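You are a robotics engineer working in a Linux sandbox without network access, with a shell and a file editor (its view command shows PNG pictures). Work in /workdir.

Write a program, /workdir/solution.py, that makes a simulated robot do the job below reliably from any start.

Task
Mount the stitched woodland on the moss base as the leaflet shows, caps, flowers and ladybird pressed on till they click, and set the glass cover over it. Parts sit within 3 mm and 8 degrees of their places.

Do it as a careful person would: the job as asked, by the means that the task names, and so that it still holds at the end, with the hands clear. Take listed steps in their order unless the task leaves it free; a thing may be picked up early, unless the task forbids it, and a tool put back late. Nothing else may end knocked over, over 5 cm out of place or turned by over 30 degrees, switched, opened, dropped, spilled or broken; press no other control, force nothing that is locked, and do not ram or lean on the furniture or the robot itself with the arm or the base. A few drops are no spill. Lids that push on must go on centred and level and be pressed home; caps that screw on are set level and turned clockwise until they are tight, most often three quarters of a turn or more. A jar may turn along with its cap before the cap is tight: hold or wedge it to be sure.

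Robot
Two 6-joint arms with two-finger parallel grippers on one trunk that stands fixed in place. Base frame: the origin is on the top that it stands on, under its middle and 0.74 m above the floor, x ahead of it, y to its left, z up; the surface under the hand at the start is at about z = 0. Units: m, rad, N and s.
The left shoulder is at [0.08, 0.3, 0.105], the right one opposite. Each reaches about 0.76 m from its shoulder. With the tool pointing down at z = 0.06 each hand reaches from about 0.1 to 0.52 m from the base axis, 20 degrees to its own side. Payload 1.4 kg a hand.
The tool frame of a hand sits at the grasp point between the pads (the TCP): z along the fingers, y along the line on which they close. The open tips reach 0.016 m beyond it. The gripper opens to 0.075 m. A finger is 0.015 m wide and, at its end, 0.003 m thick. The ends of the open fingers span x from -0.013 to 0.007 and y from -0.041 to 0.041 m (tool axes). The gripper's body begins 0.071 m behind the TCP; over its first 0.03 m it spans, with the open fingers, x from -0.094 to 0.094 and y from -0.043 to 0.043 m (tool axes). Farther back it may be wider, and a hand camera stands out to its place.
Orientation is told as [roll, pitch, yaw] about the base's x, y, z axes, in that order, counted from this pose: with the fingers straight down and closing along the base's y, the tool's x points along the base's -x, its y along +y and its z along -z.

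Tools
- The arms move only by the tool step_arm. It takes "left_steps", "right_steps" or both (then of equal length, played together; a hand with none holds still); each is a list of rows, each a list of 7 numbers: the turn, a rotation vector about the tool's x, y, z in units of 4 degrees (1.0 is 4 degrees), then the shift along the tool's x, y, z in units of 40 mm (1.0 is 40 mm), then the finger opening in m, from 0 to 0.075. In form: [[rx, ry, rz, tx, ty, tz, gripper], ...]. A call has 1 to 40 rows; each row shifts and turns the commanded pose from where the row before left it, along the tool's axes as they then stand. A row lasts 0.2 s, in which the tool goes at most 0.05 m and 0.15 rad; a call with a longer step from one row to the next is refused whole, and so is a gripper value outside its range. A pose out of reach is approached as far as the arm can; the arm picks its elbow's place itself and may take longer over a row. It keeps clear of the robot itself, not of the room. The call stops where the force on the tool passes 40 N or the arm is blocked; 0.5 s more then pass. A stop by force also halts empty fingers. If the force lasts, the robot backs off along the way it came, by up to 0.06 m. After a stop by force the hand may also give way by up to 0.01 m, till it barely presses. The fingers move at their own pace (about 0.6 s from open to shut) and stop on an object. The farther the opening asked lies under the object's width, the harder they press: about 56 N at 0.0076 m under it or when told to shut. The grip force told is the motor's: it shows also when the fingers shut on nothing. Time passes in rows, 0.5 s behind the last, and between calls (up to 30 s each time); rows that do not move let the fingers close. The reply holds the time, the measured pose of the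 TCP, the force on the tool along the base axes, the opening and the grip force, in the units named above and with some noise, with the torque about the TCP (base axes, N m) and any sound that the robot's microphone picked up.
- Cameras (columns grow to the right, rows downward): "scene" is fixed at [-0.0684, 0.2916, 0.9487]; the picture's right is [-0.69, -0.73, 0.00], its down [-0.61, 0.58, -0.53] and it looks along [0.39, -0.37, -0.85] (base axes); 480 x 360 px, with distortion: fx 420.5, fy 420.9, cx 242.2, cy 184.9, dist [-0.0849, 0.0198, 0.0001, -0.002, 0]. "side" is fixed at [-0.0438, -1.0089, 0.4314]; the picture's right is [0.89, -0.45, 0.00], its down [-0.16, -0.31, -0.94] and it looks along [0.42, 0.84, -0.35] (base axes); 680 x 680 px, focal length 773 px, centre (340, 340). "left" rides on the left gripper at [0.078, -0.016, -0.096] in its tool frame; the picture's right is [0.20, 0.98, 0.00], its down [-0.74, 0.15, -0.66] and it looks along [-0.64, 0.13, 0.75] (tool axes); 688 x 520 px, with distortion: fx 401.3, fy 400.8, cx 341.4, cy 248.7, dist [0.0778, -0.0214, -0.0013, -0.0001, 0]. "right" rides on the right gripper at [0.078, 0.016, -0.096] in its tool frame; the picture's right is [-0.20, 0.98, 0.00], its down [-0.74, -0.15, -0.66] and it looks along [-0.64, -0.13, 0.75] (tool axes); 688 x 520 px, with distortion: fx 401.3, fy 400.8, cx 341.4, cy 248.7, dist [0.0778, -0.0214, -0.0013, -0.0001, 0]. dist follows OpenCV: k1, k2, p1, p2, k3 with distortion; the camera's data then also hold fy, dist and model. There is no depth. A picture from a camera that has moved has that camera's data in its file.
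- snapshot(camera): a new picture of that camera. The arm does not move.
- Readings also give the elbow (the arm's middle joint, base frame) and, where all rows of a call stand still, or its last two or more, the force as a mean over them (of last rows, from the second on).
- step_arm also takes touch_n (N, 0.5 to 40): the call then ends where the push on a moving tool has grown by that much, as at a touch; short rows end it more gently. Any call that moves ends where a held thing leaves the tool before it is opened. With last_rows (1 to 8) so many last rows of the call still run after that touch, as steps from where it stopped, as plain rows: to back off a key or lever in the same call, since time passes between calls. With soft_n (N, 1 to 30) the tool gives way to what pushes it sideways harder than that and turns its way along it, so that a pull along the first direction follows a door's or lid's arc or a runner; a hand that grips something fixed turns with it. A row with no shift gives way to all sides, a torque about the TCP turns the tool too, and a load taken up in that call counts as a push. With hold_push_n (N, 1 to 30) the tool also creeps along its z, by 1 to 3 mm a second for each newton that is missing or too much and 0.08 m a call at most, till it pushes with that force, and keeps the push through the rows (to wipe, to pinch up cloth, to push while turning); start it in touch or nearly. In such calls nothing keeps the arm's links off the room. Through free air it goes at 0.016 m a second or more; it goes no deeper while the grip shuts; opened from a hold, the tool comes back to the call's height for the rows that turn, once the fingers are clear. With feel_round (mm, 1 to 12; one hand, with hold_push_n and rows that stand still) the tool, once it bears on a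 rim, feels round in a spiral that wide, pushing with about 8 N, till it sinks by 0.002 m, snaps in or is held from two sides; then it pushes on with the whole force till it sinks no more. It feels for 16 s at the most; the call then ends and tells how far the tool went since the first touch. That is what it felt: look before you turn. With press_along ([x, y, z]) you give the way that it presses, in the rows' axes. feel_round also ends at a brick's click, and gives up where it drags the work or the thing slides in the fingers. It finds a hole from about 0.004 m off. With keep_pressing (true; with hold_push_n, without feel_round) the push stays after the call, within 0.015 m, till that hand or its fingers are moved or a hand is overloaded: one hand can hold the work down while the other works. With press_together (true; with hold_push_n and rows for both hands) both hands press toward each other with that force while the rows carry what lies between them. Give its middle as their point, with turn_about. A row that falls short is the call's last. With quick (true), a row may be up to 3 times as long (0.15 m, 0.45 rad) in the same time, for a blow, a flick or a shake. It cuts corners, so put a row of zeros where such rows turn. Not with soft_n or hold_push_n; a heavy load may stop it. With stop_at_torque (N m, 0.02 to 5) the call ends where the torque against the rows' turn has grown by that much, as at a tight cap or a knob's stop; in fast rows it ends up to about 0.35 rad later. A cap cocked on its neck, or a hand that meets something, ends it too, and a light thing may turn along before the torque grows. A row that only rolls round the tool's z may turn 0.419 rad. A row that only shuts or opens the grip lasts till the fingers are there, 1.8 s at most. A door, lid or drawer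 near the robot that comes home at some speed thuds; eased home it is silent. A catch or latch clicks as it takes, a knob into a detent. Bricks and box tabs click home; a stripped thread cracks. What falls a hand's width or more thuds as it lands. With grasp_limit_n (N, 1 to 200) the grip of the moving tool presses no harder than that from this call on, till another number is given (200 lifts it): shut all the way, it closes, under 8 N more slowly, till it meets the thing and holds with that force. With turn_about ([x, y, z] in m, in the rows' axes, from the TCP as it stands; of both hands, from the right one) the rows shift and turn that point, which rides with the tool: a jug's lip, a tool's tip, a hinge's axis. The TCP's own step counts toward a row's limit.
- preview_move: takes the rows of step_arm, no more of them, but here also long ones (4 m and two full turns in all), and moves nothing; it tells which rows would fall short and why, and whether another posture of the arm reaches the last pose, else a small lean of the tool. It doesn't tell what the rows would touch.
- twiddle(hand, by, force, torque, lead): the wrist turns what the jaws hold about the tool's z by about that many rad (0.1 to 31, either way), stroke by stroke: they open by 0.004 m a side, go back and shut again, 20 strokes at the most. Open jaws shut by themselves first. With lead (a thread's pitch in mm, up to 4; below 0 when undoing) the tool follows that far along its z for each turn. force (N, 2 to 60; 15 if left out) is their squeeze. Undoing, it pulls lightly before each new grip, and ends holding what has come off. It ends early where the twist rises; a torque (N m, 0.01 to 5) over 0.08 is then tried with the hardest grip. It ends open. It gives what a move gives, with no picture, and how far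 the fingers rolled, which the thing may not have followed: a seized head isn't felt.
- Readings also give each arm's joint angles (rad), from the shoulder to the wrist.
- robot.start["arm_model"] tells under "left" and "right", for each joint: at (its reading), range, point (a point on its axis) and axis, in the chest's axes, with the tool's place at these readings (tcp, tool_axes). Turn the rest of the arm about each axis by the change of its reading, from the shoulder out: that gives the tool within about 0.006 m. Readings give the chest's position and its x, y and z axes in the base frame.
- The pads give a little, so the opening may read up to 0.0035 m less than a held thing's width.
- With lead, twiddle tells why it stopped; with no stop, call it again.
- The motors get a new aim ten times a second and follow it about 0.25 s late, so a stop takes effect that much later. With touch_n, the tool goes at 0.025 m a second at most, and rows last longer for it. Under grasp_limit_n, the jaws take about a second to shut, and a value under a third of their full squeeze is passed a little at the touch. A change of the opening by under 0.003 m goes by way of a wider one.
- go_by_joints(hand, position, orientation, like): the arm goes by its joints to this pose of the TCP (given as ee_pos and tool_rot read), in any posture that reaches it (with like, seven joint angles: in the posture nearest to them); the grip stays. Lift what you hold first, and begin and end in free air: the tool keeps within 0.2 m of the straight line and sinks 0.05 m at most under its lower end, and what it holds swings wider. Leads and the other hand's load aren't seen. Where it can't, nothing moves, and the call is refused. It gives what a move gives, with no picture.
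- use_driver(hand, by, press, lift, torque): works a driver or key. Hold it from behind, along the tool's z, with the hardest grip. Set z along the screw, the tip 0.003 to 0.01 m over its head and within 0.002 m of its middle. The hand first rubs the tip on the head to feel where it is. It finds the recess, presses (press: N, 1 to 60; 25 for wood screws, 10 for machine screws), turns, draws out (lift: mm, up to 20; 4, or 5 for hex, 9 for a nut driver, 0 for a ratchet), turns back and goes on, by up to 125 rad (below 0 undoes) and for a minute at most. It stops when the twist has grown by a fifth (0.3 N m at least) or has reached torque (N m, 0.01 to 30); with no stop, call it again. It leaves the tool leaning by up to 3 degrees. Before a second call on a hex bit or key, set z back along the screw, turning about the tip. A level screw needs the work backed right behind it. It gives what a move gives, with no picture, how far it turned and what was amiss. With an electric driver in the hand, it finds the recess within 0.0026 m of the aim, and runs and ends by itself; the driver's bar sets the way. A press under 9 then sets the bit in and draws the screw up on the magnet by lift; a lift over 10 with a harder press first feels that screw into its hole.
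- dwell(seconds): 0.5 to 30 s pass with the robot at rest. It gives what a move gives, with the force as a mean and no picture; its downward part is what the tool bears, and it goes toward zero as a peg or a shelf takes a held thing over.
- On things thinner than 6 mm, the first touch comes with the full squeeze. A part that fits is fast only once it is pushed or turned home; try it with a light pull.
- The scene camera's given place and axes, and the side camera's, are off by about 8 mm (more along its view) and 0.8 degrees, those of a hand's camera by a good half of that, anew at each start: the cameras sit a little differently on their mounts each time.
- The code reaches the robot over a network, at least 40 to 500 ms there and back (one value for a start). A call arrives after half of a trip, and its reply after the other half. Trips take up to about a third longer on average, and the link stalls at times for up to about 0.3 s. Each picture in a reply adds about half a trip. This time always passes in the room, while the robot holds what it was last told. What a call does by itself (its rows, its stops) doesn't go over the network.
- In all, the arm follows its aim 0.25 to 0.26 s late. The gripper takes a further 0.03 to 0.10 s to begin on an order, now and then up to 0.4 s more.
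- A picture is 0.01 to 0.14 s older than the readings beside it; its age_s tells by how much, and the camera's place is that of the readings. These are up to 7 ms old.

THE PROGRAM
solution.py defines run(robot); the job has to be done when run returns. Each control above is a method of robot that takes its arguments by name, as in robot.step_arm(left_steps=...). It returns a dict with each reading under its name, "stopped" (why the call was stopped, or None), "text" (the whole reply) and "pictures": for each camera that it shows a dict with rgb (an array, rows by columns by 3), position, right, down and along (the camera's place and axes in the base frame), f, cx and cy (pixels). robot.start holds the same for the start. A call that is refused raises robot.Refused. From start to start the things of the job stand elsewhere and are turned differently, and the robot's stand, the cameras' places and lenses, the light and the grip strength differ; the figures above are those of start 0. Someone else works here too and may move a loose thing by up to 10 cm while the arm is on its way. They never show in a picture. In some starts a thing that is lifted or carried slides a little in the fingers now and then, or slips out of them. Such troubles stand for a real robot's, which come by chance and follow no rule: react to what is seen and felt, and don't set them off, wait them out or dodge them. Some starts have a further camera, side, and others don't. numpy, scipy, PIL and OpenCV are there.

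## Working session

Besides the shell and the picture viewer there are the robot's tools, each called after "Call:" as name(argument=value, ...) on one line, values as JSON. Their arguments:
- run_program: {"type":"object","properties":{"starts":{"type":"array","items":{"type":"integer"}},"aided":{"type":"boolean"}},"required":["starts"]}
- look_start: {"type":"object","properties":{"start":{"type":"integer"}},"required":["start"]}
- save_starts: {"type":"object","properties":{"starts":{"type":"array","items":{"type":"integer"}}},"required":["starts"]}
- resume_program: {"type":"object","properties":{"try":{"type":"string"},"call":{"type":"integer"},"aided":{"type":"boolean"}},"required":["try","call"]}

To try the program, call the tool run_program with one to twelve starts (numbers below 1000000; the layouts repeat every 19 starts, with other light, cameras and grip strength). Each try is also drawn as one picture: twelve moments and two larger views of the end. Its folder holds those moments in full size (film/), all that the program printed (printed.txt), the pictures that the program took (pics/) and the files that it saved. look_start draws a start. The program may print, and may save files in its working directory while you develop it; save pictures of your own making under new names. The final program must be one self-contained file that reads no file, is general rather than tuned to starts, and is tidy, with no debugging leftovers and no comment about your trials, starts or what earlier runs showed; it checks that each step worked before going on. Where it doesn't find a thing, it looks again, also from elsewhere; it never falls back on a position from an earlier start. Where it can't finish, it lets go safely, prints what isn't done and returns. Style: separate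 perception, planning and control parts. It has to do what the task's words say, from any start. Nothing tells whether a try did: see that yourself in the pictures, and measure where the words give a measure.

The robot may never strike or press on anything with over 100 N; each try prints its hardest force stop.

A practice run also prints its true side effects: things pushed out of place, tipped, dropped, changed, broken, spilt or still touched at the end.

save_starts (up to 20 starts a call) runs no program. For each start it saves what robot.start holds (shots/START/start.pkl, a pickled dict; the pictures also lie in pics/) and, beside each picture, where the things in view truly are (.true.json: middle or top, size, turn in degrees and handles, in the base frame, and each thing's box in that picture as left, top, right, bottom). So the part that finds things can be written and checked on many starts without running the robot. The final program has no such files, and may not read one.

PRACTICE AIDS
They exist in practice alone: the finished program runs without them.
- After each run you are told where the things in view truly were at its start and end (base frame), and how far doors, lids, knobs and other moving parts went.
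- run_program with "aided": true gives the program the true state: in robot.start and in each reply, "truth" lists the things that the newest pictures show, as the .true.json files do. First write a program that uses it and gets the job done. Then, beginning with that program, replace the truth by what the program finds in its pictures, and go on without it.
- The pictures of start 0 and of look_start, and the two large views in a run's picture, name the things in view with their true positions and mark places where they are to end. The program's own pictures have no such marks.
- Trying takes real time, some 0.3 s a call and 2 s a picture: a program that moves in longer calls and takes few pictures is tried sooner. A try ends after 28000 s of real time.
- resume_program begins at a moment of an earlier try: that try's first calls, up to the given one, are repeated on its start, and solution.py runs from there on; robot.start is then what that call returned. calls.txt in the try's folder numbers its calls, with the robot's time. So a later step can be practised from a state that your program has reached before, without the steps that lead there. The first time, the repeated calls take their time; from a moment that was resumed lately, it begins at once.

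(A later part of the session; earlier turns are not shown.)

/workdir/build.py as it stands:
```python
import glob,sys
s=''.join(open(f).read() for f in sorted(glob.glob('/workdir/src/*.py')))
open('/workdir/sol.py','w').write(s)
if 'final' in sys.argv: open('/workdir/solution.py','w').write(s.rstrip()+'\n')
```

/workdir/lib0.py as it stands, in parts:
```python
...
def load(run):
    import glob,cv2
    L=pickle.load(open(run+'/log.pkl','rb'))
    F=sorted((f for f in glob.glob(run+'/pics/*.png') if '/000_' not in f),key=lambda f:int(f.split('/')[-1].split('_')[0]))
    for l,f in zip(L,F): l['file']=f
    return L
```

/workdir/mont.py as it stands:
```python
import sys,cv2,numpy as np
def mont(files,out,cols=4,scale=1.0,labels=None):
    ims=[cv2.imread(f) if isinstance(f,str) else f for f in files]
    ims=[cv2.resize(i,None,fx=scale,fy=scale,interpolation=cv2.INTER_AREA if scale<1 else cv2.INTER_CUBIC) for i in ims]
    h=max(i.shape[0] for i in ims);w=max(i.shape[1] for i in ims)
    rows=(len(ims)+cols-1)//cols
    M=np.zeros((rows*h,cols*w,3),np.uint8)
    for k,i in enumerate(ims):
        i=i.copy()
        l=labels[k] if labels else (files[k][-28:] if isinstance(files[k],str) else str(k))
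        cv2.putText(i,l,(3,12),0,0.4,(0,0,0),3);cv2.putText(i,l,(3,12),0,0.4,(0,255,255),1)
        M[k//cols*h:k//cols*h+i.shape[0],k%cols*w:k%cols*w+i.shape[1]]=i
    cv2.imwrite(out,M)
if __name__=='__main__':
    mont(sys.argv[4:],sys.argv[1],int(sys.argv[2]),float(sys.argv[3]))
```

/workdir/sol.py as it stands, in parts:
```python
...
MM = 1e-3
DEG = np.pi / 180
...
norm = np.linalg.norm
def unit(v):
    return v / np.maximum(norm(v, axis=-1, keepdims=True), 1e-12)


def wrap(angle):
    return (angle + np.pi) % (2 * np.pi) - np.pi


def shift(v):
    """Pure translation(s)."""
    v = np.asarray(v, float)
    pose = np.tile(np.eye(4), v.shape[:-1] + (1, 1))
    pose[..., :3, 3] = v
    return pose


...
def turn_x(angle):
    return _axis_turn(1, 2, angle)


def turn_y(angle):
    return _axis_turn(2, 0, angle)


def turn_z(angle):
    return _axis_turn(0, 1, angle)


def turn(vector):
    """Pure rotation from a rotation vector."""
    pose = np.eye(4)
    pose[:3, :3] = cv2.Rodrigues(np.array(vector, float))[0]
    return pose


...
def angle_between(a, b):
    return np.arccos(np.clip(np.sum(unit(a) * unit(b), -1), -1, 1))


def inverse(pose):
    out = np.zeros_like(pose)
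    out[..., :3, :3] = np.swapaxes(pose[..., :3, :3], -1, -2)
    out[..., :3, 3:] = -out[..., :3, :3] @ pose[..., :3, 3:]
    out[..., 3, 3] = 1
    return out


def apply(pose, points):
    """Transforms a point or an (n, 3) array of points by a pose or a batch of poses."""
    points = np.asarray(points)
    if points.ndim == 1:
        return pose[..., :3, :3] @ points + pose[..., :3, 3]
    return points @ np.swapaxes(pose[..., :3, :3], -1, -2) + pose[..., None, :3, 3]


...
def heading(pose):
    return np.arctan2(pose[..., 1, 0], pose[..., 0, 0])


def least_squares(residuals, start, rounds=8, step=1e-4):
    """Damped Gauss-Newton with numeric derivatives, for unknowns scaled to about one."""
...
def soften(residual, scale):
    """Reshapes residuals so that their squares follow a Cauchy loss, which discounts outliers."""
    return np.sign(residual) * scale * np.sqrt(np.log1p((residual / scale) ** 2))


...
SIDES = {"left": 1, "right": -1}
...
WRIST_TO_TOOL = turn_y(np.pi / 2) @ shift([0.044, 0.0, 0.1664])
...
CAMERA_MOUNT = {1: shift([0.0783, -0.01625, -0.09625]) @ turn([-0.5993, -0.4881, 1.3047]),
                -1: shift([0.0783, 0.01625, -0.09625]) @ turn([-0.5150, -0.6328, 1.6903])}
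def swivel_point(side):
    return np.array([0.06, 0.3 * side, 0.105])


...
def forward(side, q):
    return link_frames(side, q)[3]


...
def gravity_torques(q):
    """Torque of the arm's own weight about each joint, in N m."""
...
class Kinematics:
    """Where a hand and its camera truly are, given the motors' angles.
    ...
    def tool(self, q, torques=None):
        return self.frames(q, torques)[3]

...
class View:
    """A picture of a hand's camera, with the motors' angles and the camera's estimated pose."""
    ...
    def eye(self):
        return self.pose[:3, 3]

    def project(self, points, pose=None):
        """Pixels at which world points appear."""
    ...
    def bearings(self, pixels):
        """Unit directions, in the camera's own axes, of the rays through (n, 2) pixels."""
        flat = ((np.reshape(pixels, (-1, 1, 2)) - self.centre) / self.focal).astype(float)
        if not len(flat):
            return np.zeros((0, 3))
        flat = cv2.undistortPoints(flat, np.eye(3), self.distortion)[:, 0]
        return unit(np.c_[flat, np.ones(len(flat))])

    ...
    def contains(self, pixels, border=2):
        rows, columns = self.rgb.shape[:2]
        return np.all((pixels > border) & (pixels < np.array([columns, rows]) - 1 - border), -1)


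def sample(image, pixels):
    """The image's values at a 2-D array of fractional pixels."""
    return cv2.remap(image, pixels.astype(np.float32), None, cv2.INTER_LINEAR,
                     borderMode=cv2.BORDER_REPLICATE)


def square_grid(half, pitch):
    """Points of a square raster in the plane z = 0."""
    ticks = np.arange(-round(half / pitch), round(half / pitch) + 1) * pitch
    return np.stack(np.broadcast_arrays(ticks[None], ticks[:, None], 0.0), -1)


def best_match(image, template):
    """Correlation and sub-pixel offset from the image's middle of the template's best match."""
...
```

View /workdir/v/a.png

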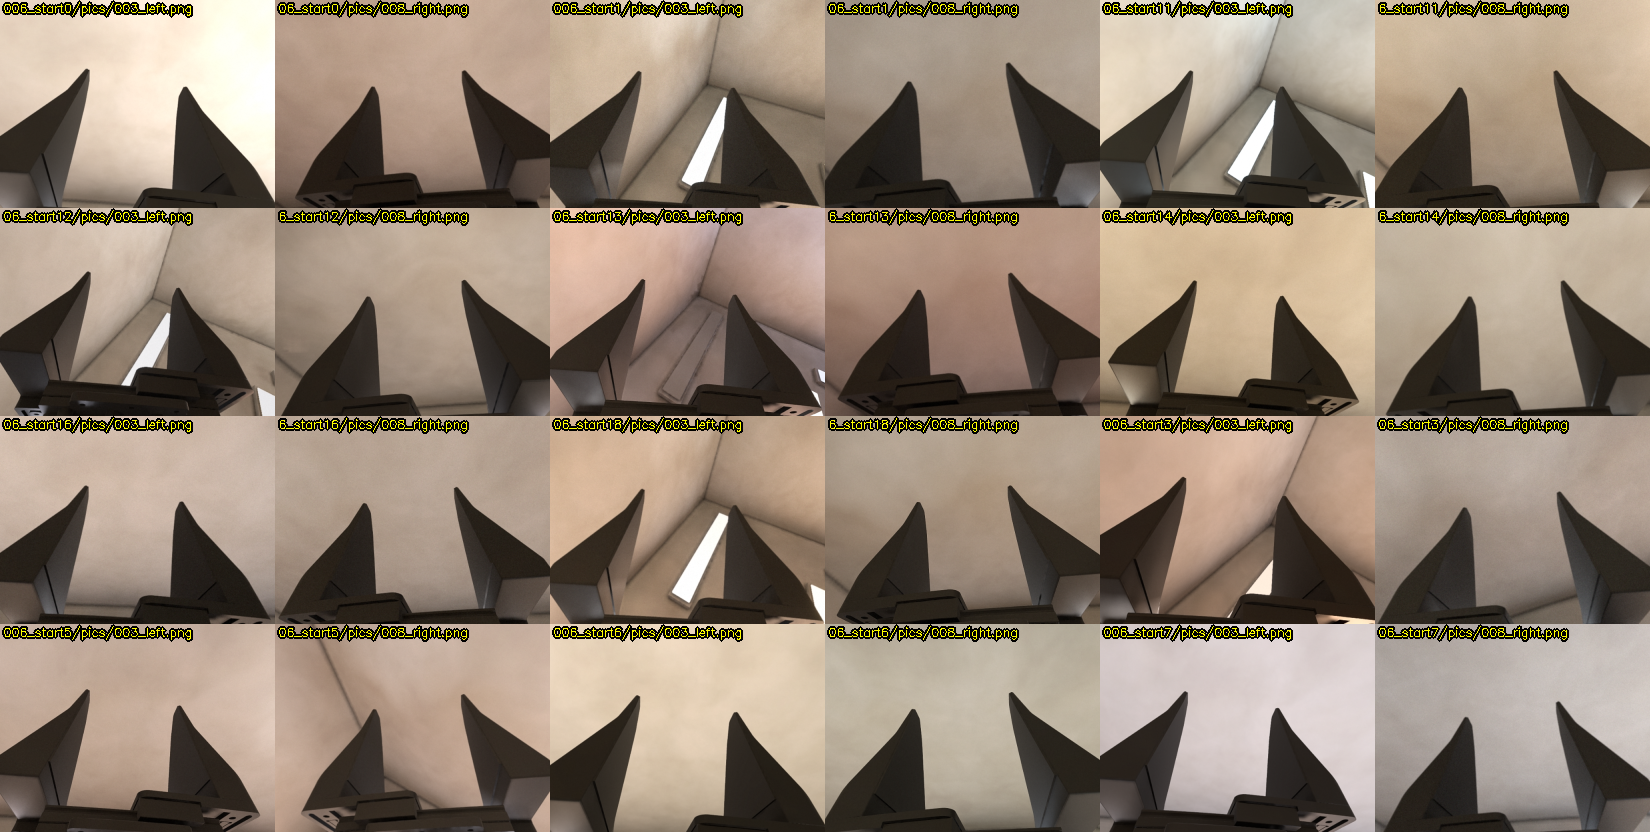

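```bash
cd /workdir && cat > src/30_kit.py <<'EOF'
# =============================================================================================
# Models: the kit
# =============================================================================================

# The base's frame lies on the moss, x to the right and y to the back as seen from its name plate.
BASE_HEIGHT, BASE_RADIUS, MOSS_RADIUS = 0.034, 0.106, 0.087
SOCKETS = MM * np.array([[-50.2, 8.0, 0], [-56.1, -41.6, 0], [0.4, 32.6, 0], [-23.3, -20.2, 0],
                         [17.5, -18.6, 0], [59.3, -1.1, 0], [41.4, -51.8, 0],
                         [-44.8, 51.5, 0], [44.8, 45.3, 0], [-10.7, -58.6, 0]])
FIRST_SLOT = 7


EOF
cat > src/45_calibration.py <<'EOF'
# =============================================================================================
# Perception: landmarks, and the calibration of the arms from them
# =============================================================================================

FINGER_TIP = np.array([5.0, 1.7, 13.5]) * MM


def finger_tips(opening):
    """Where the two finger tips that the camera sees are, in the tool's frame."""
    return (FINGER_TIP + Y * opening / 2) * np.array([[1, 1, 1], [1, -1, 1]])


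def find_finger_tips(view):
    """Pixels of the tips of the dark fingers, which point up in the picture."""
    grey = view.rgb.mean(-1).astype(np.float32)
    tips = view.project(finger_tips(view.opening), CAMERA_MOUNT[SIDES[view.hand]])
    for tip in tips:
        for size, darkness in ((120, 0.3), (30, 0.5)):
            patch = cv2.resize(cv2.getRectSubPix(grey, (size, size), tuple(tip)), None,
                               fx=4, fy=4, interpolation=cv2.INTER_CUBIC)
            dark, light = np.percentile(patch, 3), np.median(patch[:2 * size])
            mask = patch <= dark + darkness * (light - dark)
            _, labels, stats, _ = cv2.connectedComponentsWithStats(mask.astype(np.uint8))
            rows, columns = np.nonzero(labels == 1 + np.argmax(stats[1:, cv2.CC_STAT_AREA]))
            tip += (np.array([columns[:1600].mean(), rows[:1600].mean()]) + 0.5) / 4 - size / 2
    return tips


def nudged(pose, change):
    """The pose after a small shift (mm) and turn (degrees) along its own axes."""
    step = turn(change[3:] * DEG)
    step[:3, 3] = change[:3] * MM
    return pose @ step


def resect(view, points, pixels, doubt):
    """The camera pose near the view's own from which the points appear at the pixels."""
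    def residuals(change):
        miss = view.project(points, nudged(view.pose, change)) - pixels
        return np.r_[soften(miss.ravel() / 0.2, doubt), change / doubt * [1, 1, 1, 4, 4, 4]]

    return nudged(view.pose, least_squares(residuals, np.zeros(6), rounds=20))


@lru_cache
def rim_template(slot):
    """The light rim of a round socket or of a slot, as seen from above."""
    x, y, _ = np.moveaxis(square_grid(12, 0.25), -1, 0)
    away = np.hypot(x, y) - 5.5
    if slot:
        away = np.minimum(np.hypot(np.maximum(abs(x) - 8.3, 0), abs(y) - 4.4),
                          np.hypot(x + 8.3, np.maximum(abs(y) - 4.4, 0)))
    return np.exp(-away ** 2).astype(np.float32)


def match_socket_pattern(spots):
    """Turn and shift, as complex numbers, that lay the sockets on the spots, or None."""
    spots, sockets = spots[:, 0] + 1j * spots[:, 1], SOCKETS[:, 0] + 1j * SOCKETS[:, 1]
    i, j = np.nonzero(~np.eye(len(spots), dtype=bool))
    a, b = np.triu_indices(len(sockets), 1)
    gain = (spots[i] - spots[j])[:, None] / (sockets[a] - sockets[b])
    offset = spots[i, None] - gain * sockets[a]
    likely = abs(np.log(abs(gain))) < 0.2
    if not likely.any():
        return None
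    gain, offset = gain[likely], offset[likely]
    miss = abs((gain[:, None] * sockets + offset[:, None])[..., None] - spots).min(-1)
    score = np.maximum(1 - (miss / (6 * MM)) ** 2, 0).sum(-1)
    best = np.argmax(score)
    return (gain[best], offset[best]) if score[best] > 5.3 else None


def find_sockets(view, near):
    """Finds the empty base: its rough pose, and which sockets show at which pixels; or None."""
    grid = square_grid(0.15, MM) + [near[0], near[1], BASE_HEIGHT]
    green = sample(view.rgb[..., 1], view.project(grid))
    dark = green < 0.5 * np.percentile(green[110:190, 110:190], 70)
    _, _, stats, middles = cv2.connectedComponentsWithStats(dark.astype(np.uint8), connectivity=4)
    holes = (stats[:, cv2.CC_STAT_AREA] > 30) & (stats[:, 2:4].max(1) < 22)
    match = match_socket_pattern(middles[holes][:30] * MM + grid[0, 0, :2])
    if match is None:
        return None
    gain, offset = match
    base = shift([offset.real, offset.imag, BASE_HEIGHT]) @ turn_z(np.angle(gain))
    pixels = view.project(apply(base, SOCKETS * abs(gain)))
    seen = np.ones(len(SOCKETS), bool)
    pale = view.rgb[..., 0].astype(np.float32) + view.rgb[..., 2]
    for search in (5 * MM, 3 * MM, 2 * MM):
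        pose = resect(view, apply(base, SOCKETS[seen]), pixels[seen], 15.0)
        for k, socket in enumerate(SOCKETS):
            window = view.project(apply(base, socket + square_grid(12 * MM + search, MM / 4)), pose)
            patch = sample(pale, window)
            score, move = best_match(np.maximum(patch - np.median(patch), 0),
                                     rim_template(k >= FIRST_SLOT))
            seen[k] = score > 0.7 and view.contains(window).all()
            pixels[k] = view.project(apply(base, socket + np.r_[move, 0] * MM / 4), pose)
    return (base, np.flatnonzero(seen), pixels[seen]) if seen.sum() >= 5 else None


def find_features(view):
    """Distinct spots of a picture outside the fingers: their bearings and descriptions."""
    grey = cv2.cvtColor(view.rgb, cv2.COLOR_RGB2GRAY)
    rows, columns = np.indices(grey.shape)
    u, v = view.project(finger_tips(0)[0], CAMERA_MOUNT[SIDES[view.hand]])
    free = abs(columns - u) > 0.85 * (rows - v + 45)
    spots, descriptions = cv2.SIFT_create(500, contrastThreshold=0.03).detectAndCompute(
        grey, free.astype(np.uint8))
    if not spots:
        return np.zeros((0, 3)), np.zeros((0, 128), np.float32)
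    return view.bearings(np.array([spot.pt for spot in spots]) - 0.25), unit(np.sqrt(descriptions))


def ray_gaps(eyes_a, rays_a, eyes_b, rays_b):
    """For pairs of rays: the angle by which they miss each other, and where they come closest."""
    across = np.cross(rays_a, rays_b)
    sine = np.maximum(norm(across, axis=-1), 1e-6)
    between = eyes_b - eyes_a
    along_a = np.sum(np.cross(between, rays_b) * across, -1) / sine ** 2
    along_b = np.sum(np.cross(between, rays_a) * across, -1) / sine ** 2
    gap = np.sum(between * across, -1) / sine
    return gap / np.maximum(np.hypot(along_a, along_b), 0.1), eyes_a + rays_a * along_a[:, None]


def match_features(views):
    """Rows of (view a, bearing in a, view b, bearing in b) for spots that two views share."""
    features = [find_features(view) for view in views]
    rows = [np.zeros((0, 8))]
    for a, b in itertools.combinations(range(len(views)), 2):
        (bearings_a, words_a), (bearings_b, words_b) = features[a], features[b]
        if min(len(words_a), len(words_b)) < 2:
            continue
        unlike = 1 - words_a @ words_b.T
        first, second = np.partition(unlike, 1, axis=1)[:, :2].T
        in_a, in_b = bearings_a, bearings_b[unlike.argmin(1)]
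        rays_a, rays_b = in_a @ views[a].pose[:3, :3].T, in_b @ views[b].pose[:3, :3].T
        gap, point = ray_gaps(views[a].eye, rays_a, views[b].eye, rays_b)
        good = np.flatnonzero((first < 0.6 * second) & (first < 0.08) & (abs(gap) < 0.025)
                              & (abs(point[:, 2] - 0.1) < 0.14)
                              & (angle_between(rays_a, rays_b) > 0.1))
        if len(good) >= 3:
            good = good[::1 + len(good) // 12]
            rows.append(np.c_[np.full(len(good), a), in_a[good], np.full(len(good), b), in_b[good]])
    return np.concatenate(rows)


class Calibration:
    """Estimates the errors of both arms and the pose of the base from what the cameras saw."""

    def __init__(self):
        self.arms = {hand: Kinematics(side) for hand, side in SIDES.items()}
        self.base = None
        self.views, self.tips, self.sockets = [], [], []
        self.matches = np.zeros((0, 8))

    def camera_pose(self, view):
        return self.arms[view.hand].tool(view.q) @ self.arms[view.hand].mount

    def solve(self, tolerance):
        """Refits; misses over the tolerance (pixels) count less.  Returns the sockets' miss."""
        hands = np.array([view.hand for view in self.views])
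        q = np.array([view.q for view in self.views])
        torques = gravity_torques(q)
        a, b = self.matches[:, 0].astype(int), self.matches[:, 4].astype(int)
        base_before = self.base

        def unpack(x):
            arms = {hand: Kinematics(SIDES[hand], errors)
                    for hand, errors in zip(SIDES, np.split(x[3:], 2))}
            return arms, base_before @ shift([x[0] / 100, x[1] / 100, 0]) @ turn_z(x[2] / 20)

        def misses(x):
            arms, base = unpack(x)
            poses = np.zeros((len(q), 4, 4))
            for hand, arm in arms.items():
                own = hands == hand
                poses[own] = arm.tool(q[own], torques[own]) @ arm.mount
            sockets = [view.project(apply(base, SOCKETS[seen]), poses[self.views.index(view)])
                       - pixels for view, seen, pixels in self.sockets]
            tips = [view.project(finger_tips(view.opening), arms[view.hand].mount) - pixels
                    for view, pixels in self.tips]
            gaps, _ = ray_gaps(
                poses[a, :3, 3], np.einsum("nij,nj->ni", poses[a, :3, :3], self.matches[:, 1:4]),
                poses[b, :3, 3], np.einsum("nij,nj->ni", poses[b, :3, :3], self.matches[:, 5:]))
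            return np.concatenate(sockets).ravel(), np.ravel(tips), gaps * self.views[0].focal[0]

        def residuals(x):
            sockets, tips, gaps = misses(x)
            return np.r_[soften(np.r_[sockets, gaps], tolerance), 4 * soften(tips, tolerance), x]

        x = least_squares(residuals, np.r_[0, 0, 0, self.arms["left"].errors,
                                           self.arms["right"].errors], rounds=12)
        self.arms, self.base = unpack(x)
        for view in self.views:
            view.pose = self.camera_pose(view)
        self.last = misses(x)
        return np.median(abs(misses(x)[0]))


EOF
cat > t_cal.py <<'EOF'
import sys;sys.path.insert(0,'/workdir')
from sol import *
import lib0,glob,pickle,time
np.set_printoptions(precision=2,suppress=True,linewidth=220)
def mkview(l):
    return View(l['h'],dict(l['cam'],rgb=cv2.imread(l['file'])[...,::-1].copy()),l['r'][l['h']+'_width'])
def calib(run):
    L=lib0.load(run);C=Calibration();t0=time.time()
    b=[t for l in L for t in l['r']['truth'] if t['name']=='moss base'][0]
    prev={}
    for l in L:
        v=mkview(l);v.tag=l['tag'];v.file=l['file'];v.lag=l['qc'][v.hand]-v.q;v.move=v.q-prev.get(v.hand,v.q);prev[v.hand]=v.q
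        if l['tag']=='grip':
            if v.opening>.07: C.tips.append((v,find_finger_tips(v)))
            continue
        C.views.append(v)
        s=find_sockets(v,b['centre']) if v.contains(v.project(np.array(b['centre']))) else None
        if s:
            C.base=s[0];C.sockets.append((v,s[1],s[2]))
    t1=time.time()
    C.solve(50);m0=C.solve(1.5);A0=C.arms
    t2=time.time();C.matches=match_features(C.views);t3=time.time()
    C.solve(4);m1=C.solve(1.2)
    print(run,[sum(s[0].hand==h for s in C.sockets) for h in SIDES],len(C.matches),'%.2f %.2f gaps %.2f'%(m0,m1,np.median(abs(C.last[2]))),'base',(C.base[:2,3]-b['centre'][:2])*1000,np.degrees(wrap(heading(C.base)-b['yaw']*DEG)).round(1),np.diff([t0,t1,t2,t3,time.time()]))
    for h in SIDES: print('   ',C.arms[h].errors.round(1))
    C.truth=b
    for v in C.views+[t[0] for t in C.tips]: v.rgb=np.broadcast_to(np.uint8(0),(520,688,0))
    return C
if __name__=='__main__':
    pickle.dump({run:calib(run) for run in sorted(glob.glob('runs/00[46]*'))},open('CC.pkl','wb'))
EOF
python3 build.py && python3 t_cal.py
```

```text
runs/004_start17 [24, 24] 7438 0.49 0.56 gaps 0.53 base [ 4.21 18.14] 0.6 [7.75 1.22 6.37 3.26]
    [ 0.8  0.2 -0.9  1.   0.4 -1.8 -1.7 -0.5 -1.5 -1.6  0.5  1.  -0.7 -0.1 -2.   0.8 -0.7  0.4  0.5  0.7 -0.3]
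    [ 0.7 -0.4 -1.1  0.7 -0.  -0.8 -0.1  1.1 -0.6  2.1  1.4  1.4 -0.2 -0.4 -1.6  1.8  0.4 -2.1  0.2  1.  -1.4]
runs/004_start2 [24, 15] 8052 0.54 0.61 gaps 0.67 base [34.3  9.3] 1.1 [6.55 2.06 6.78 5.08]
    [ 1.3  0.  -0.1  0.3 -0.5 -0.1 -0.9 -3.2  0.4  0.9  2.6  0.4 -0.4 -1.  -2.5 -0.1  0.5  0.3  1.  -0.9  1.6]
    [ 0.9 -0.8 -0.8 -2.1  0.5  0.6 -0.4 -0.3 -1.2  0.3  1.5  0.2  0.3 -1.8  0.1 -0.4 -2.   0.9 -0.5  0.9 -1.5]
runs/004_start4 [24, 24] 9028 0.52 0.59 gaps 0.54 base [15.4   3.13] -0.1 [7.39 1.31 6.59 2.59]
    [ 0.9 -0.3 -0.1  0.9 -0.8 -0.3 -0.8 -2.9  0.3  0.3  2.   0.3 -0.4 -0.2 -1.5 -0.4  0.8  0.5  1.1  1.5  1.7]
    [ 0.8 -0.1 -1.5  0.1 -0.7  0.1  0.3  1.9 -0.8  0.8  1.6  0.5 -0.1 -0.5 -1.9  0.7 -0.3 -0.2  0.3  1.2  0.4]
runs/006_start0 [10, 10] 2991 0.48 0.52 gaps 0.51 base [5.1  1.58] 0.1 [3.54 0.96 4.71 1.9 ]
    [-0.  -0.1 -0.4  0.3  0.7 -0.4 -1.3 -2.6  0.1 -1.3  0.4  0.1 -0.5 -0.7 -0.3 -1.1  0.3  1.6 -0.5 -0.1 -1.1]
    [ 0.6 -0.5 -1.   0.3 -0.6 -1.  -0.6 -1.1 -1.3 -0.5  0.7  0.5 -0.3 -1.   0.   0.5 -1.3 -0.9  1.2 -1.  -0.1]
runs/006_start1 [11, 7] 2410 0.38 0.42 gaps 0.56 base [-6.11 14.45] 0.1 [3.4  0.59 3.96 1.12]
    [-0.3 -0.5 -1.3  0.3  1.3  2.3  0.8  1.1 -2.3 -0.1 -0.5  0.3 -0.2 -1.   0.2  0.2  0.1  0.5 -0.7 -0.1 -0.6]
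    [ 0.6  0.6 -0.6  1.5 -0.7  0.1 -2.9 -1.3 -1.5 -1.1  1.1  1.  -0.   0.2 -0.9 -2.7  0.3  1.3 -1.   0.   1.5]
runs/006_start11 [12, 10] 2580 0.58 0.67 gaps 0.70 base [5.66 8.35] -0.5 [3.31 1.14 4.36 1.86]
    [ 0.9  0.1 -0.7 -0.2 -1.2  0.4 -0.6  0.5  0.4 -0.9  0.4  0.7  0.   1.  -1.7  0.8 -0.5 -0.8 -1.   0.9  0.4]
    [ 0.5  0.7  0.4 -0.1 -0.  -0.1 -2.6 -5.  -0.2 -1.8  1.2  0.5  0.   0.3 -1.3 -0.6  0.7  1.  -0.2  1.4  0.1]
runs/006_start12 [10, 10] 2622 0.44 0.57 gaps 0.55 base [-2.49  7.35] 0.7 [3.78 0.77 4.05 0.99]
    [ 0.6  0.6 -1.2  0.7  0.1  0.2 -2.6  0.2 -0.7 -0.5  0.5  0.1 -0.3 -0.1 -1.9 -0.   1.1 -2.7 -0.6 -0.9  0.4]
    [ 1.   0.2 -0.2 -0.3 -0.5  0.9 -1.8 -2.4 -0.2 -0.7  0.8  0.1  0.3  0.6 -1.4 -0.1 -0.9  1.1  0.4 -0.7  0.1]
runs/006_start13 [10, 10] 2342 0.53 0.60 gaps 0.60 base [ 2.49 -1.26] 0.0 [2.96 0.87 3.71 1.36]
    [ 0.3  0.5 -0.4 -0.1  0.1 -0.8 -1.3 -1.6  0.3  0.3  0.4  0.1 -0.  -0.4 -2.3  0.3 -0.6 -0.5  0.3 -0.5  0.4]
    [ 0.4  0.3  0.2 -0.1  0.4 -1.  -2.  -3.9  1.  -0.5  1.2  0.1 -0.   0.2 -1.  -0.3 -0.5 -1.7 -0.5 -1.1  0.8]
runs/006_start14 [12, 11] 2948 0.39 0.47 gaps 0.46 base [-2.78  3.34] -0.9 [3.64 0.84 4.54 1.96]
    [ 0.6 -0.  -0.6  0.4 -0.5 -0.9 -2.4 -1.  -0.6 -0.2  0.1  0.5 -0.3 -0.2 -1.6  1.8 -1.4 -1.8 -0.5  1.3  0. ]
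    [-0.5 -0.9  0.2  1.2  1.1  0.4 -0.1 -3.5  1.8  1.2  1.5  0.4 -0.  -0.3 -0.3  0.1 -0.7  0.5  1.3 -0.1 -1.9]
runs/006_start16 [11, 11] 2784 0.49 0.63 gaps 0.60 base [13.43  4.78] -0.6 [2.9  1.01 4.6  1.62]
    [-0.   0.4 -1.4 -0.4  0.5  1.5 -2.1  1.  -3.5  0.5  0.2  0.1 -0.4 -1.6 -1.4 -0.5  0.6  0.2  0.7  0.6  0.9]
    [ 0.4  0.2 -1.2 -0.2 -0.5  0.8 -2.   2.4  0.6 -0.9  1.3  0.5 -0.   0.4 -1.3  0.5  0.8 -0.5  0.  -0.6  0. ]
runs/006_start18 [10, 10] 2178 0.43 0.54 gaps 0.42 base [11.36  0.45] -0.1 [3.53 0.82 4.25 0.94]
    [ 0.5 -0.6 -0.4 -0.5 -0.9  0.2 -0.5 -1.9 -0.  -0.8  0.6  0.3  0.   0.1  0.2  0.4 -1.1  0.1  0.5  1.5 -0. ]
    [ 0.3  0.4 -0.3 -0.4 -0.3 -0.2 -2.6 -2.4 -1.4 -1.1  0.9  0.2  0.2 -1.  -0.9  0.5 -0.5 -1.   0.4  0.   0.9]
runs/006_start3 [10, 10] 2570 0.39 0.57 gaps 0.44 base [6.69 7.19] 0.9 [3.55 0.82 4.76 1.36]
    [ 0.5  0.1  0.2  0.7  0.6 -0.  -3.2 -3.3  0.5 -0.1  1.1  0.2 -0.2 -0.9 -1.3 -3.1  1.   1.1  0.2  1.  -0.7]
    [ 0.6  0.1 -1.  -0.8  0.4  0.5  0.1 -0.   0.3 -0.6  0.3  0.   0.1 -0.5 -1.9  0.3  0.1  1.2  1.5  0.3 -0.4]
runs/006_start5 [10, 10] 2757 0.44 0.46 gaps 0.47 base [3.24 2.85] -0.4 [2.71 0.81 4.29 1.16]
    [ 0.3  0.7 -0.9  0.2  0.2 -0.2 -3.  -0.5 -1.5 -0.1  0.2  0.2 -0.3 -0.9 -1.6 -0.3  0.9 -1.7 -0.2 -0.   0.2]
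    [-0.2  0.  -0.2  0.1  1.2 -0.3 -0.6 -2.9  1.7  0.8  1.   0.1  0.2 -0.5 -1.4  1.1 -1.5 -2.5  1.9 -0.5 -1.1]
runs/006_start6 [10, 10] 2541 0.41 0.52 gaps 0.50 base [-1.87  0.99] 0.0 [2.66 0.54 3.87 1.16]
    [ 0.3 -0.   0.1  0.8  0.2  0.8 -1.8 -2.8 -0.7 -0.3  0.7 -0.1 -0.1  0.2 -1.8 -1.   0.2  1.8  0.6 -0.4  0.4]
    [ 0.5 -0.5 -0.9  0.5 -0.3 -1.6 -0.9 -0.2 -1.7 -1.4  0.6  0.5 -0.5  0.3 -0.8 -1.4 -0.4  1.2  0.2  0.7 -1. ]
runs/006_start7 [10, 10] 2757 0.41 0.50 gaps 0.43 base [ 4.19 -2.49] -0.3 [3.25 0.72 3.81 1.14]
    [ 0.9  0.2  0.2  0.4 -1.6  0.3 -2.  -4.9  1.7 -0.5  0.8  0.2 -0.4 -0.2 -1.6  0.3  1.2 -1.  -0.9  0.4 -0.1]
    [-0.  -0.5 -0.8  0.   0.1 -1.  -2.3 -1.2 -1.1 -0.5  0.3  0.3 -0.3 -1.4 -0.3  1.6  0.6  0.7  0.2 -0.7 -0.4]
```

```bash
cd /workdir && cat > t_free.py <<'EOF'
from sol import *
import pickle
np.set_printoptions(precision=2,suppress=True,linewidth=220)
CC=pickle.load(open('CC.pkl','rb'));OUT={}
SS=[]
for run,C in CC.items():
    V=C.views;n=len(V);M=C.matches;a=M[:,0].astype(int);b=M[:,4].astype(int)
    P0=np.array([v.pose for v in V])
    from scipy.spatial.transform import Rotation as Rot
    def poses(x):
        d=x[:6*n].reshape(n,6);S=shift(d[:,:3]*MM);S[:,:3,:3]=Rot.from_rotvec(d[:,3:]*MM).as_matrix();return P0@S
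    vi=np.concatenate([[V.index(v)]*len(s) for v,s,p in C.sockets]);si=np.concatenate([s for v,s,p in C.sockets]);sb=np.concatenate([v.bearings(p) for v,s,p in C.sockets])
    def res(x):
        P=poses(x);k=x[6*n:6*n+4];S=SOCKETS+np.c_[x[6*n+4:].reshape(10,2),np.zeros(10)]*MM
        def fix(B):
            f=B[:,:2]/B[:,2:];f=f*(1+k[0]*.001+k[3]*.001*(f**2).sum(1,keepdims=True))+k[1:3]/400
            return np.c_[f,np.ones(len(f))]
        loc=np.einsum('nij,ni->nj',P[vi,:3,:3],apply(C.base,S)[si]-P[vi,:3,3])
        r1=(loc[:,:2]/loc[:,2:]-fix(sb)[:,:2]).ravel()*400
        g,_=ray_gaps(P[a,:3,3],np.einsum('nij,nj->ni',P[a,:3,:3],unit(fix(M[:,1:4]))),P[b,:3,3],np.einsum('nij,nj->ni',P[b,:3,:3],unit(fix(M[:,5:]))))
        return np.r_[soften(r1/.15,2),soften(g*400/.25,2),x[:6*n]/10,k/10,x[6*n+4:]/.3],r1,g*400
    x=least_squares(lambda x:res(x)[0],np.zeros(6*n+24),rounds=6)
    r,r1,g=res(x);J=np.stack([(res(x+d)[0]-r)/1e-4 for d in np.eye(len(x))[:6*n]*1e-4],1)[:len(r1)+len(g)]
    print(run,np.median(abs(r1)).round(2),np.median(abs(g)).round(2),x[6*n:6*n+4],x[:6*n].reshape(n,6).std(0));SS.append(x[6*n+4:])
    OUT[run]=(poses(x),J.T@J)
print(np.mean(SS,0),np.std(SS,0))
pickle.dump(OUT,open('FREE.pkl','wb'))
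EOF
time python3 t_free.py
```

```text
runs/004_start17 0.05 0.14 [-2.1   0.46  0.12 -1.76] [1.69 1.56 0.85 5.35 4.86 4.64]
runs/004_start2 0.05 0.13 [-2.76  0.5   0.13 -1.68] [ 2.37  4.18  3.3  12.71  7.84 24.1 ]
runs/004_start4 0.05 0.11 [-1.03  0.45  0.17 -0.62] [1.47 1.35 0.71 4.38 4.38 3.6 ]
runs/006_start0 0.04 0.13 [-0.89  0.15  0.34 -1.3 ] [2.56 2.44 2.03 7.49 6.01 4.51]
runs/006_start1 0.04 0.14 [-4.22  0.54 -0.16 -1.33] [3.08 3.3  3.38 6.95 6.95 5.  ]
runs/006_start11 0.04 0.15 [-1.95 -0.13  0.42  0.06] [2.33 3.05 5.12 7.56 4.7  4.68]
runs/006_start12 0.04 0.13 [-1.66  0.35  0.03 -0.94] [2.96 3.12 3.66 7.12 7.71 5.4 ]
runs/006_start13 0.04 0.13 [-1.04  0.77  0.67 -1.52] [2.76 2.43 3.   8.   7.47 6.62]
runs/006_start14 0.04 0.12 [-4.82  0.43 -0.1  -0.98] [2.26 3.33 1.76 6.   4.39 3.29]
runs/006_start16 0.04 0.14 [-5.25  0.31  0.37 -1.11] [4.11 3.36 2.62 4.79 5.34 4.24]
runs/006_start18 0.05 0.13 [-2.68  0.18  0.06 -1.21] [2.45 3.1  2.76 7.3  6.01 7.4 ]
runs/006_start3 0.04 0.15 [-4.32  0.7   0.06 -1.24] [3.3  2.19 4.22 6.38 6.86 3.95]
runs/006_start5 0.04 0.13 [-1.91  0.69  0.69 -0.32] [ 3.54  3.33  2.    9.43 10.09  6.82]
runs/006_start6 0.04 0.14 [-1.79  0.04  0.07 -0.12] [2.51 1.87 1.48 4.42 4.56 3.58]
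runs/006_start7 0.04 0.15 [-1.92  0.52 -0.41  0.46] [1.77 3.51 3.3  6.19 4.59 3.71]
[-0.03  0.36  0.4   0.28 -0.24  0.09  0.15  0.05  0.05 -0.14 -0.23 -0.36  0.31 -0.45 -0.35  0.57 -0.51 -0.24  0.44 -0.13] [0.02 0.03 0.04 0.04 0.03 0.02 0.02 0.02 0.02 0.02 0.02 0.05 0.06 0.05 0.05 0.05 0.06 0.05 0.04 0.03]
real	1m4.114s
user	1m14.531s
sys	0m0.692s
```

```bash
cd /workdir && cat > t_terms.py <<'EOF'
from sol import *
import pickle,sys
from scipy.spatial.transform import Rotation as Rot
np.set_printoptions(precision=1,suppress=True,linewidth=220)
CC=pickle.load(open('CC.pkl','rb'));FREE=pickle.load(open('FREE.pkl','rb'))
SIG=dict(off=[.05]*6,cam=[.003]*3+[.007]*3,sag=[.005,.01,.02,.03],sag6=[.05],bt=[.012]*3,tilt=[.015]*2,gain=[.01]*6,back=[.005]*6,lag=[.3]*6,gb=[.005]*5,h1=[.02]*12,h2=[.01]*12,link=[.003]*6,ax=[.01]*8,lat=[.003]*2,flex=[.005]*2)
def pert(t=(0,0,0),r=(0,0,0)): return shift(t)@turn(r)
def model(side,D,P):
    q0=D['q'];q=q0+P['off'];g=lambda k:P.get(k,np.zeros(len(SIG[k])))
    q=q+D['tau']*np.r_[0,g('sag'),g('sag6')]+g('gain')*(q0-[0,.4,1.3,1.2,0,0])+g('back')*np.sign(D['lag'])+g('lag')*D['lag']+np.r_[0,g('gb')]*np.tanh(D['tau']/.03)
    q=q+g('h1')[:6]*np.sin(q0)+g('h1')[6:]*np.cos(q0)+g('h2')[:6]*np.sin(2*q0)+g('h2')[6:]*np.cos(2*q0)
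    q=q.T;l=g('link');a=g('ax');t=g('lat')
    T=shift(swivel_point(side)+g('bt'))@turn([*g('tilt'),0])@turn_z(q[0])@turn_y(g('flex')[0]*D['tau'][:,1])@pert([.02+l[0],t[0],0],[a[0],0,0])@turn_y(q[1])@pert([0,0,.264+l[1]],[a[1],0,a[2]])@turn_y(q[2]-np.pi/2)@pert([.245+l[2],0,.06],[a[3],0,a[4]])@turn_y(q[3])@pert([.074+l[3],0,l[4]],[a[5],0,0])@turn_z(q[4])@pert([l[5],t[1],0],[0,a[6],0])@turn_x(q[5])@WRIST_TO_TOOL
    return T@shift(P['cam'][:3])@CAMERA_MOUNT[side]@turn(P['cam'][3:])
DATA={}
for run,C in CC.items():
    if run=='runs/004_start2': continue
    P,H=FREE[run];w,U=np.linalg.eigh(H);w=np.maximum(w,1e-9);W=(U/np.sqrt(1/w+.3**2)).T
    D={}
    for h in SIDES:
        ix=[i for i,v in enumerate(C.views) if v.hand==h];q=np.array([C.views[i].q for i in ix]);tau=gravity_torques(q);tau[:,5]=-.1*forward(1,q)[:,2,1]
        D[h]=dict(ix=ix,q=q,tau=tau,lag=np.array([C.views[i].lag for i in ix]))
    DATA[run]=(P,W,D)
def fit(run,terms):
    P,W,D=DATA[run];sg=np.concatenate([SIG[t] for t in terms]);ix=np.cumsum([0]+[len(SIG[t]) for t in terms]);Pi=inverse(P)
    un=lambda x:{t:(x*sg)[ix[i]:ix[i+1]] for i,t in enumerate(terms)}
    def res(x):
        T=np.zeros_like(P)
        for h,y in zip(SIDES,np.split(x[3:],2)): T[D[h]['ix']]=model(SIDES[h],D[h],un(y))
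        E=Pi@shift([x[0]*.1,x[1]*.1,0])@turn_z(x[2]*.1)@T
        return np.r_[W@np.c_[E[:,:3,3],Rot.from_matrix(E[:,:3,:3]).as_rotvec()].ravel()/MM,x]
    x=least_squares(res,np.zeros(3+2*len(sg)),rounds=4);r=res(x)
    return r@r,[un(y) for y in np.split(x[3:],2)]
if __name__=='__main__':
    base=sys.argv[1].split(',')
    for t in [None]+([k for k in SIG if k not in base] if len(sys.argv)<3 else []):
        o=[fit(r,base+([t] if t else [])) for r in DATA];c=np.array([k[0] for k in o]);print(t,c.round(0),c.mean().round(0))
        if t is None:
            for k in base:
                A=np.array([p[k] for x in o for p in x[1]])*1000;print('   ',k,A.mean(0),A.std(0))
EOF
export OMP_NUM_THREADS=1; time python3 t_terms.py off,cam,sag,bt
```

```text
None [5453. 4475. 1609. 2367. 3893. 3386. 3440. 2027. 2364. 2442. 2795. 3049. 3002. 2821.] 3080.0
    off [ 2.1 -8.9 -5.3  2.6 -1.8 -5.4] [12.8 10.1 43.2 32.7 27.7 44.6]
    cam [ 0.2 -0.1 -2.   0.7 -0.  -0. ] [3.4 2.2 4.4 4.3 3.7 3.2]
    sag [1.3 3.3 6.1 7.2] [0.7 6.6 6.3 8. ]
    bt [ 0.1  0.  -1.1] [2.3 3.  3.2]
sag6 [5147. 4329. 1495. 2232. 3698. 3276. 3438. 1945. 2360. 2323. 2793. 3042. 2906. 2492.] 2963.0
tilt [2474. 2671. 1210. 1889. 2176. 2256. 2360. 1433. 1942. 1669. 1573. 1819. 1999. 2145.] 1973.0
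gain [4780. 4023. 1446. 1922. 3660. 3232. 3274. 1723. 2222. 2110. 2622. 2931. 2667. 2388.] 2786.0
back [3997. 3689.  912. 1387. 2901. 2752. 2747. 1543. 1693. 1998. 2553. 2651. 1978. 2012.] 2344.0
lag [3522. 3049.  798. 1325. 2619. 2341. 2614. 1428. 1428. 2007. 2452. 2577. 1872. 1971.] 2143.0
gb [4841. 4012. 1488. 2042. 3646. 3201. 3398. 1751. 2204. 2206. 2725. 3023. 2895. 2437.] 2848.0
h1 [4424. 3539. 1313. 1764. 3505. 2809. 3103. 1634. 2108. 1867. 2384. 2805. 2141. 2166.] 2540.0
h2 [4441. 3537. 1083. 1653. 3499. 2572. 3115. 1660. 1973. 2001. 2324. 2790. 2009. 2189.] 2489.0
link [5274. 4319. 1555. 2134. 3765. 3289. 3380. 1896. 2231. 2373. 2612. 2910. 2874. 2773.] 2956.0
ax [3244. 3195. 1347. 2105. 3178. 2700. 3247. 1626. 1962. 2009. 2380. 2738. 2398. 2401.] 2466.0
lat [5269. 4400. 1551. 2352. 3840. 3326. 3363. 1887. 2308. 2289. 2585. 2905. 2854. 2718.] 2975.0
flex [5438. 4474. 1605. 2296. 3880. 3359. 3433. 2009. 2336. 2442. 2750. 3012. 2981. 2818.] 3059.0
real	0m29.737s
user	0m29.638s
sys	0m0.064s
```

```bash
cd /workdir && export OMP_NUM_THREADS=1; python3 t_terms.py off,cam,sag,bt,tilt,lag
```

```text
None [ 953. 1083.  446.  963.  949. 1249. 1503.  901. 1043. 1201. 1121. 1156.  884. 1343.] 1057.0
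    off [ 2.  -1.5  0.   6.9 -1.9 -5. ] [12.6  9.  40.1 30.1 27.7 45.3]
    cam [-0.1 -0.1 -0.9  1.3  0.1  0.1] [3.4 2.2 4.1 4.4 3.7 3. ]
    sag [ 1.1  1.6  6.2 13.3] [0.6 6.7 5.4 5.7]
    bt [ 0.1  0.  -3.9] [2.2 2.8 2. ]
    tilt [  0.1 -17.5] [3.4 5.9]
    lag [-475.7  -51.8  -34.9  -45.2  -70.8 -131.7] [118.7  67.1  55.7  70.8  46.6  44.2]
sag6 [ 903. 1082.  445.  958.  917. 1196. 1497.  878. 1021. 1167. 1079. 1149.  883. 1283.] 1033.0
gain [ 656.  865.  404.  751.  841. 1118. 1389.  733.  930. 1051.  993. 1110.  834. 1190.] 919.0
back [ 850.  872.  337.  874.  903. 1128. 1423.  794.  988. 1027. 1086. 1039.  785. 1221.] 952.0
gb [ 623.  853.  404.  829.  869. 1185. 1455.  823.  972. 1117. 1056. 1145.  825. 1201.] 954.0
h1 [ 585.  759.  369.  641.  753.  961. 1208.  701.  876.  932.  852. 1049.  747. 1119.] 825.0
h2 [ 572.  701.  347.  665.  755.  977. 1233.  776.  894.  978.  866.  994.  712. 1054.] 823.0
link [ 824.  965.  403.  761.  859. 1144. 1452.  851.  907. 1152. 1007. 1103.  818. 1276.] 966.0
ax [ 899.  988.  378.  876.  838. 1141. 1374.  756.  951. 1028. 1029. 1080.  843. 1229.] 958.0
lat [ 949. 1057.  427.  957.  946. 1234. 1427.  884. 1036. 1099. 1102. 1146.  856. 1329.] 1032.0
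flex [ 946. 1082.  440.  936.  940. 1227. 1502.  892. 1003. 1199. 1094. 1150.  872. 1339.] 1044.0
```

```bash
cd /workdir && sed -i 's|x\[:6\*n\]/10,k/10,x\[6\*n+4:\]/.3\]|x[:6*n]/40,k/10,x[6*n+4:]/3,(x[6*n+4:]@SOCKETS[:,:2].ravel())*1000]|; s/rounds=6/rounds=10/' t_free.py && sed -i 's/for run,C in CC.items():/for run,C in CC.items():\n    if run=="runs\/004_start2": continue/' t_free.py && python3 t_free.py && export OMP_NUM_THREADS=1 && python3 t_terms.py off,cam,sag,bt,tilt,lag x
```

```text
runs/004_start17 0.05 0.15 [-2.    0.45  0.12 -1.72] [1.64 1.53 0.86 5.47 4.92 4.72]
runs/004_start4 0.05 0.11 [-0.93  0.45  0.17 -0.57] [1.5  1.33 0.71 4.41 4.51 3.67]
runs/006_start0 0.04 0.13 [-0.25  0.15  0.28 -1.33] [ 5.89  5.63  5.5  14.07 11.63 17.86]
runs/006_start1 0.04 0.14 [-4.9   0.4  -0.14 -1.31] [ 3.94  6.07  6.22 10.83 13.05  9.73]
runs/006_start11 0.04 0.15 [-1.1  -0.06  0.53  0.23] [ 5.87  4.53 11.61 13.56  8.32 11.39]
runs/006_start12 0.04 0.13 [-1.04  0.34  0.17 -0.76] [ 6.47  5.13  5.04 13.34 10.57  8.06]
runs/006_start13 0.04 0.13 [-1.04  0.72  0.42 -1.21] [ 5.96  4.87  5.38 14.54 13.54 10.28]
runs/006_start14 0.04 0.12 [-4.81  0.34 -0.1  -1.13] [ 6.39 12.04 13.36 16.85 14.03 14.32]
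runs/006_start16 0.03 0.14 [-5.06  0.26  0.32 -1.02] [ 6.14  4.57  4.22  9.87 10.84  9.62]
runs/006_start18 0.04 0.13 [-2.52  0.22  0.2  -1.36] [ 6.9   7.46 11.57 22.4  19.6  16.94]
runs/006_start3 0.04 0.15 [-3.91  0.69  0.23 -1.37] [10.04  6.67 14.9  26.87 25.67 12.28]
runs/006_start5 0.04 0.14 [-1.08  0.62  0.98 -0.52] [ 6.87  8.37  5.83 20.35 18.28 15.25]
runs/006_start6 0.05 0.14 [-1.55  0.04  0.09  0.05] [ 8.3   7.17  8.8  23.14 12.79 15.61]
runs/006_start7 0.04 0.15 [-1.97  0.49 -0.45  0.39] [ 3.23  7.18  7.26 12.32 10.36 11.88]
[ 0.03  0.49  0.44  0.41 -0.17  0.18  0.2   0.15  0.08 -0.07 -0.19 -0.34  0.3  -0.39 -0.26  0.71 -0.44 -0.2   0.46 -0.04] [0.09 0.12 0.13 0.12 0.1  0.07 0.1  0.08 0.1  0.07 0.1  0.13 0.15 0.09 0.12 0.13 0.13 0.1  0.15 0.07]
None [ 946. 1089. 1913. 1672. 1822. 1511. 2193. 8838. 1218. 4502. 2754. 2102. 3106. 2088.] 2554.0
    off [ 1.8 -2.  -0.2  7.9 -1.7 -4.7] [12.9 18.1 42.8 29.3 27.6 45.5]
    cam [-0.2 -0.  -0.7  1.4 -0.2 -0.2] [3.4 2.2 4.2 4.9 3.9 3.1]
    sag [ 1.3  1.4  6.2 14. ] [1.2 7.  5.2 7.9]
    bt [ 0.1  0.  -4.2] [2.3 2.9 2.5]
    tilt [  1.1 -19. ] [4.4 6.7]
    lag [-499.4  -53.1  -32.2  -37.4  -66.8 -133.6] [184.   78.   57.2  90.9  77.1  65.3]
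```

```bash
cd /workdir && cat > t_h.py <<'EOF'
from sol import *
import pickle
from mont import mont
CC=pickle.load(open('CC.pkl','rb'));I=[]
for run in ['runs/006_start7','runs/006_start1','runs/006_start13','runs/006_start0']:
    C=CC[run];M=C.matches;a=M[:,0].astype(int);b=M[:,4].astype(int);P=np.array([v.pose for v in C.views])
    ra=np.einsum('nij,nj->ni',P[a,:3,:3],M[:,1:4]);rb=np.einsum('nij,nj->ni',P[b,:3,:3],M[:,5:])
    g,p=ray_gaps(P[a,:3,3],ra,P[b,:3,3],rb);p=p[(abs(g)<.003)&(angle_between(ra,rb)>.3)]
    im=np.full((400,900,3),255,np.uint8)
    for z in (0,.018,.034): cv2.line(im,(0,int(320-z*5000)),(900,int(320-z*5000)),(200,200,200))
    for x,y,z in p: cv2.circle(im,(int(100+x*1000),int(320-z*5000)),2,(255*(y>.3)*1.,0,255*(y<-.2)*1.),-1)
    I.append(im);print(run,[C.arms[h].errors[13:15]*8 for h in SIDES])
mont(I,'v/a.png',2)
EOF
python3 t_h.py
```

```text
runs/006_start7 [array([ -1.98869318, -12.80729731]), array([-11.05881903,  -2.44880597])]
runs/006_start1 [array([-8.2242003,  1.4002635]), array([ 1.92708365, -6.82132125])]
runs/006_start13 [array([ -2.97250353, -18.1830606 ]), array([ 1.73993925, -7.76771806])]
runs/006_start0 [array([-5.61243637, -2.20696276]), array([-8.39939931,  0.15073951])]
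```

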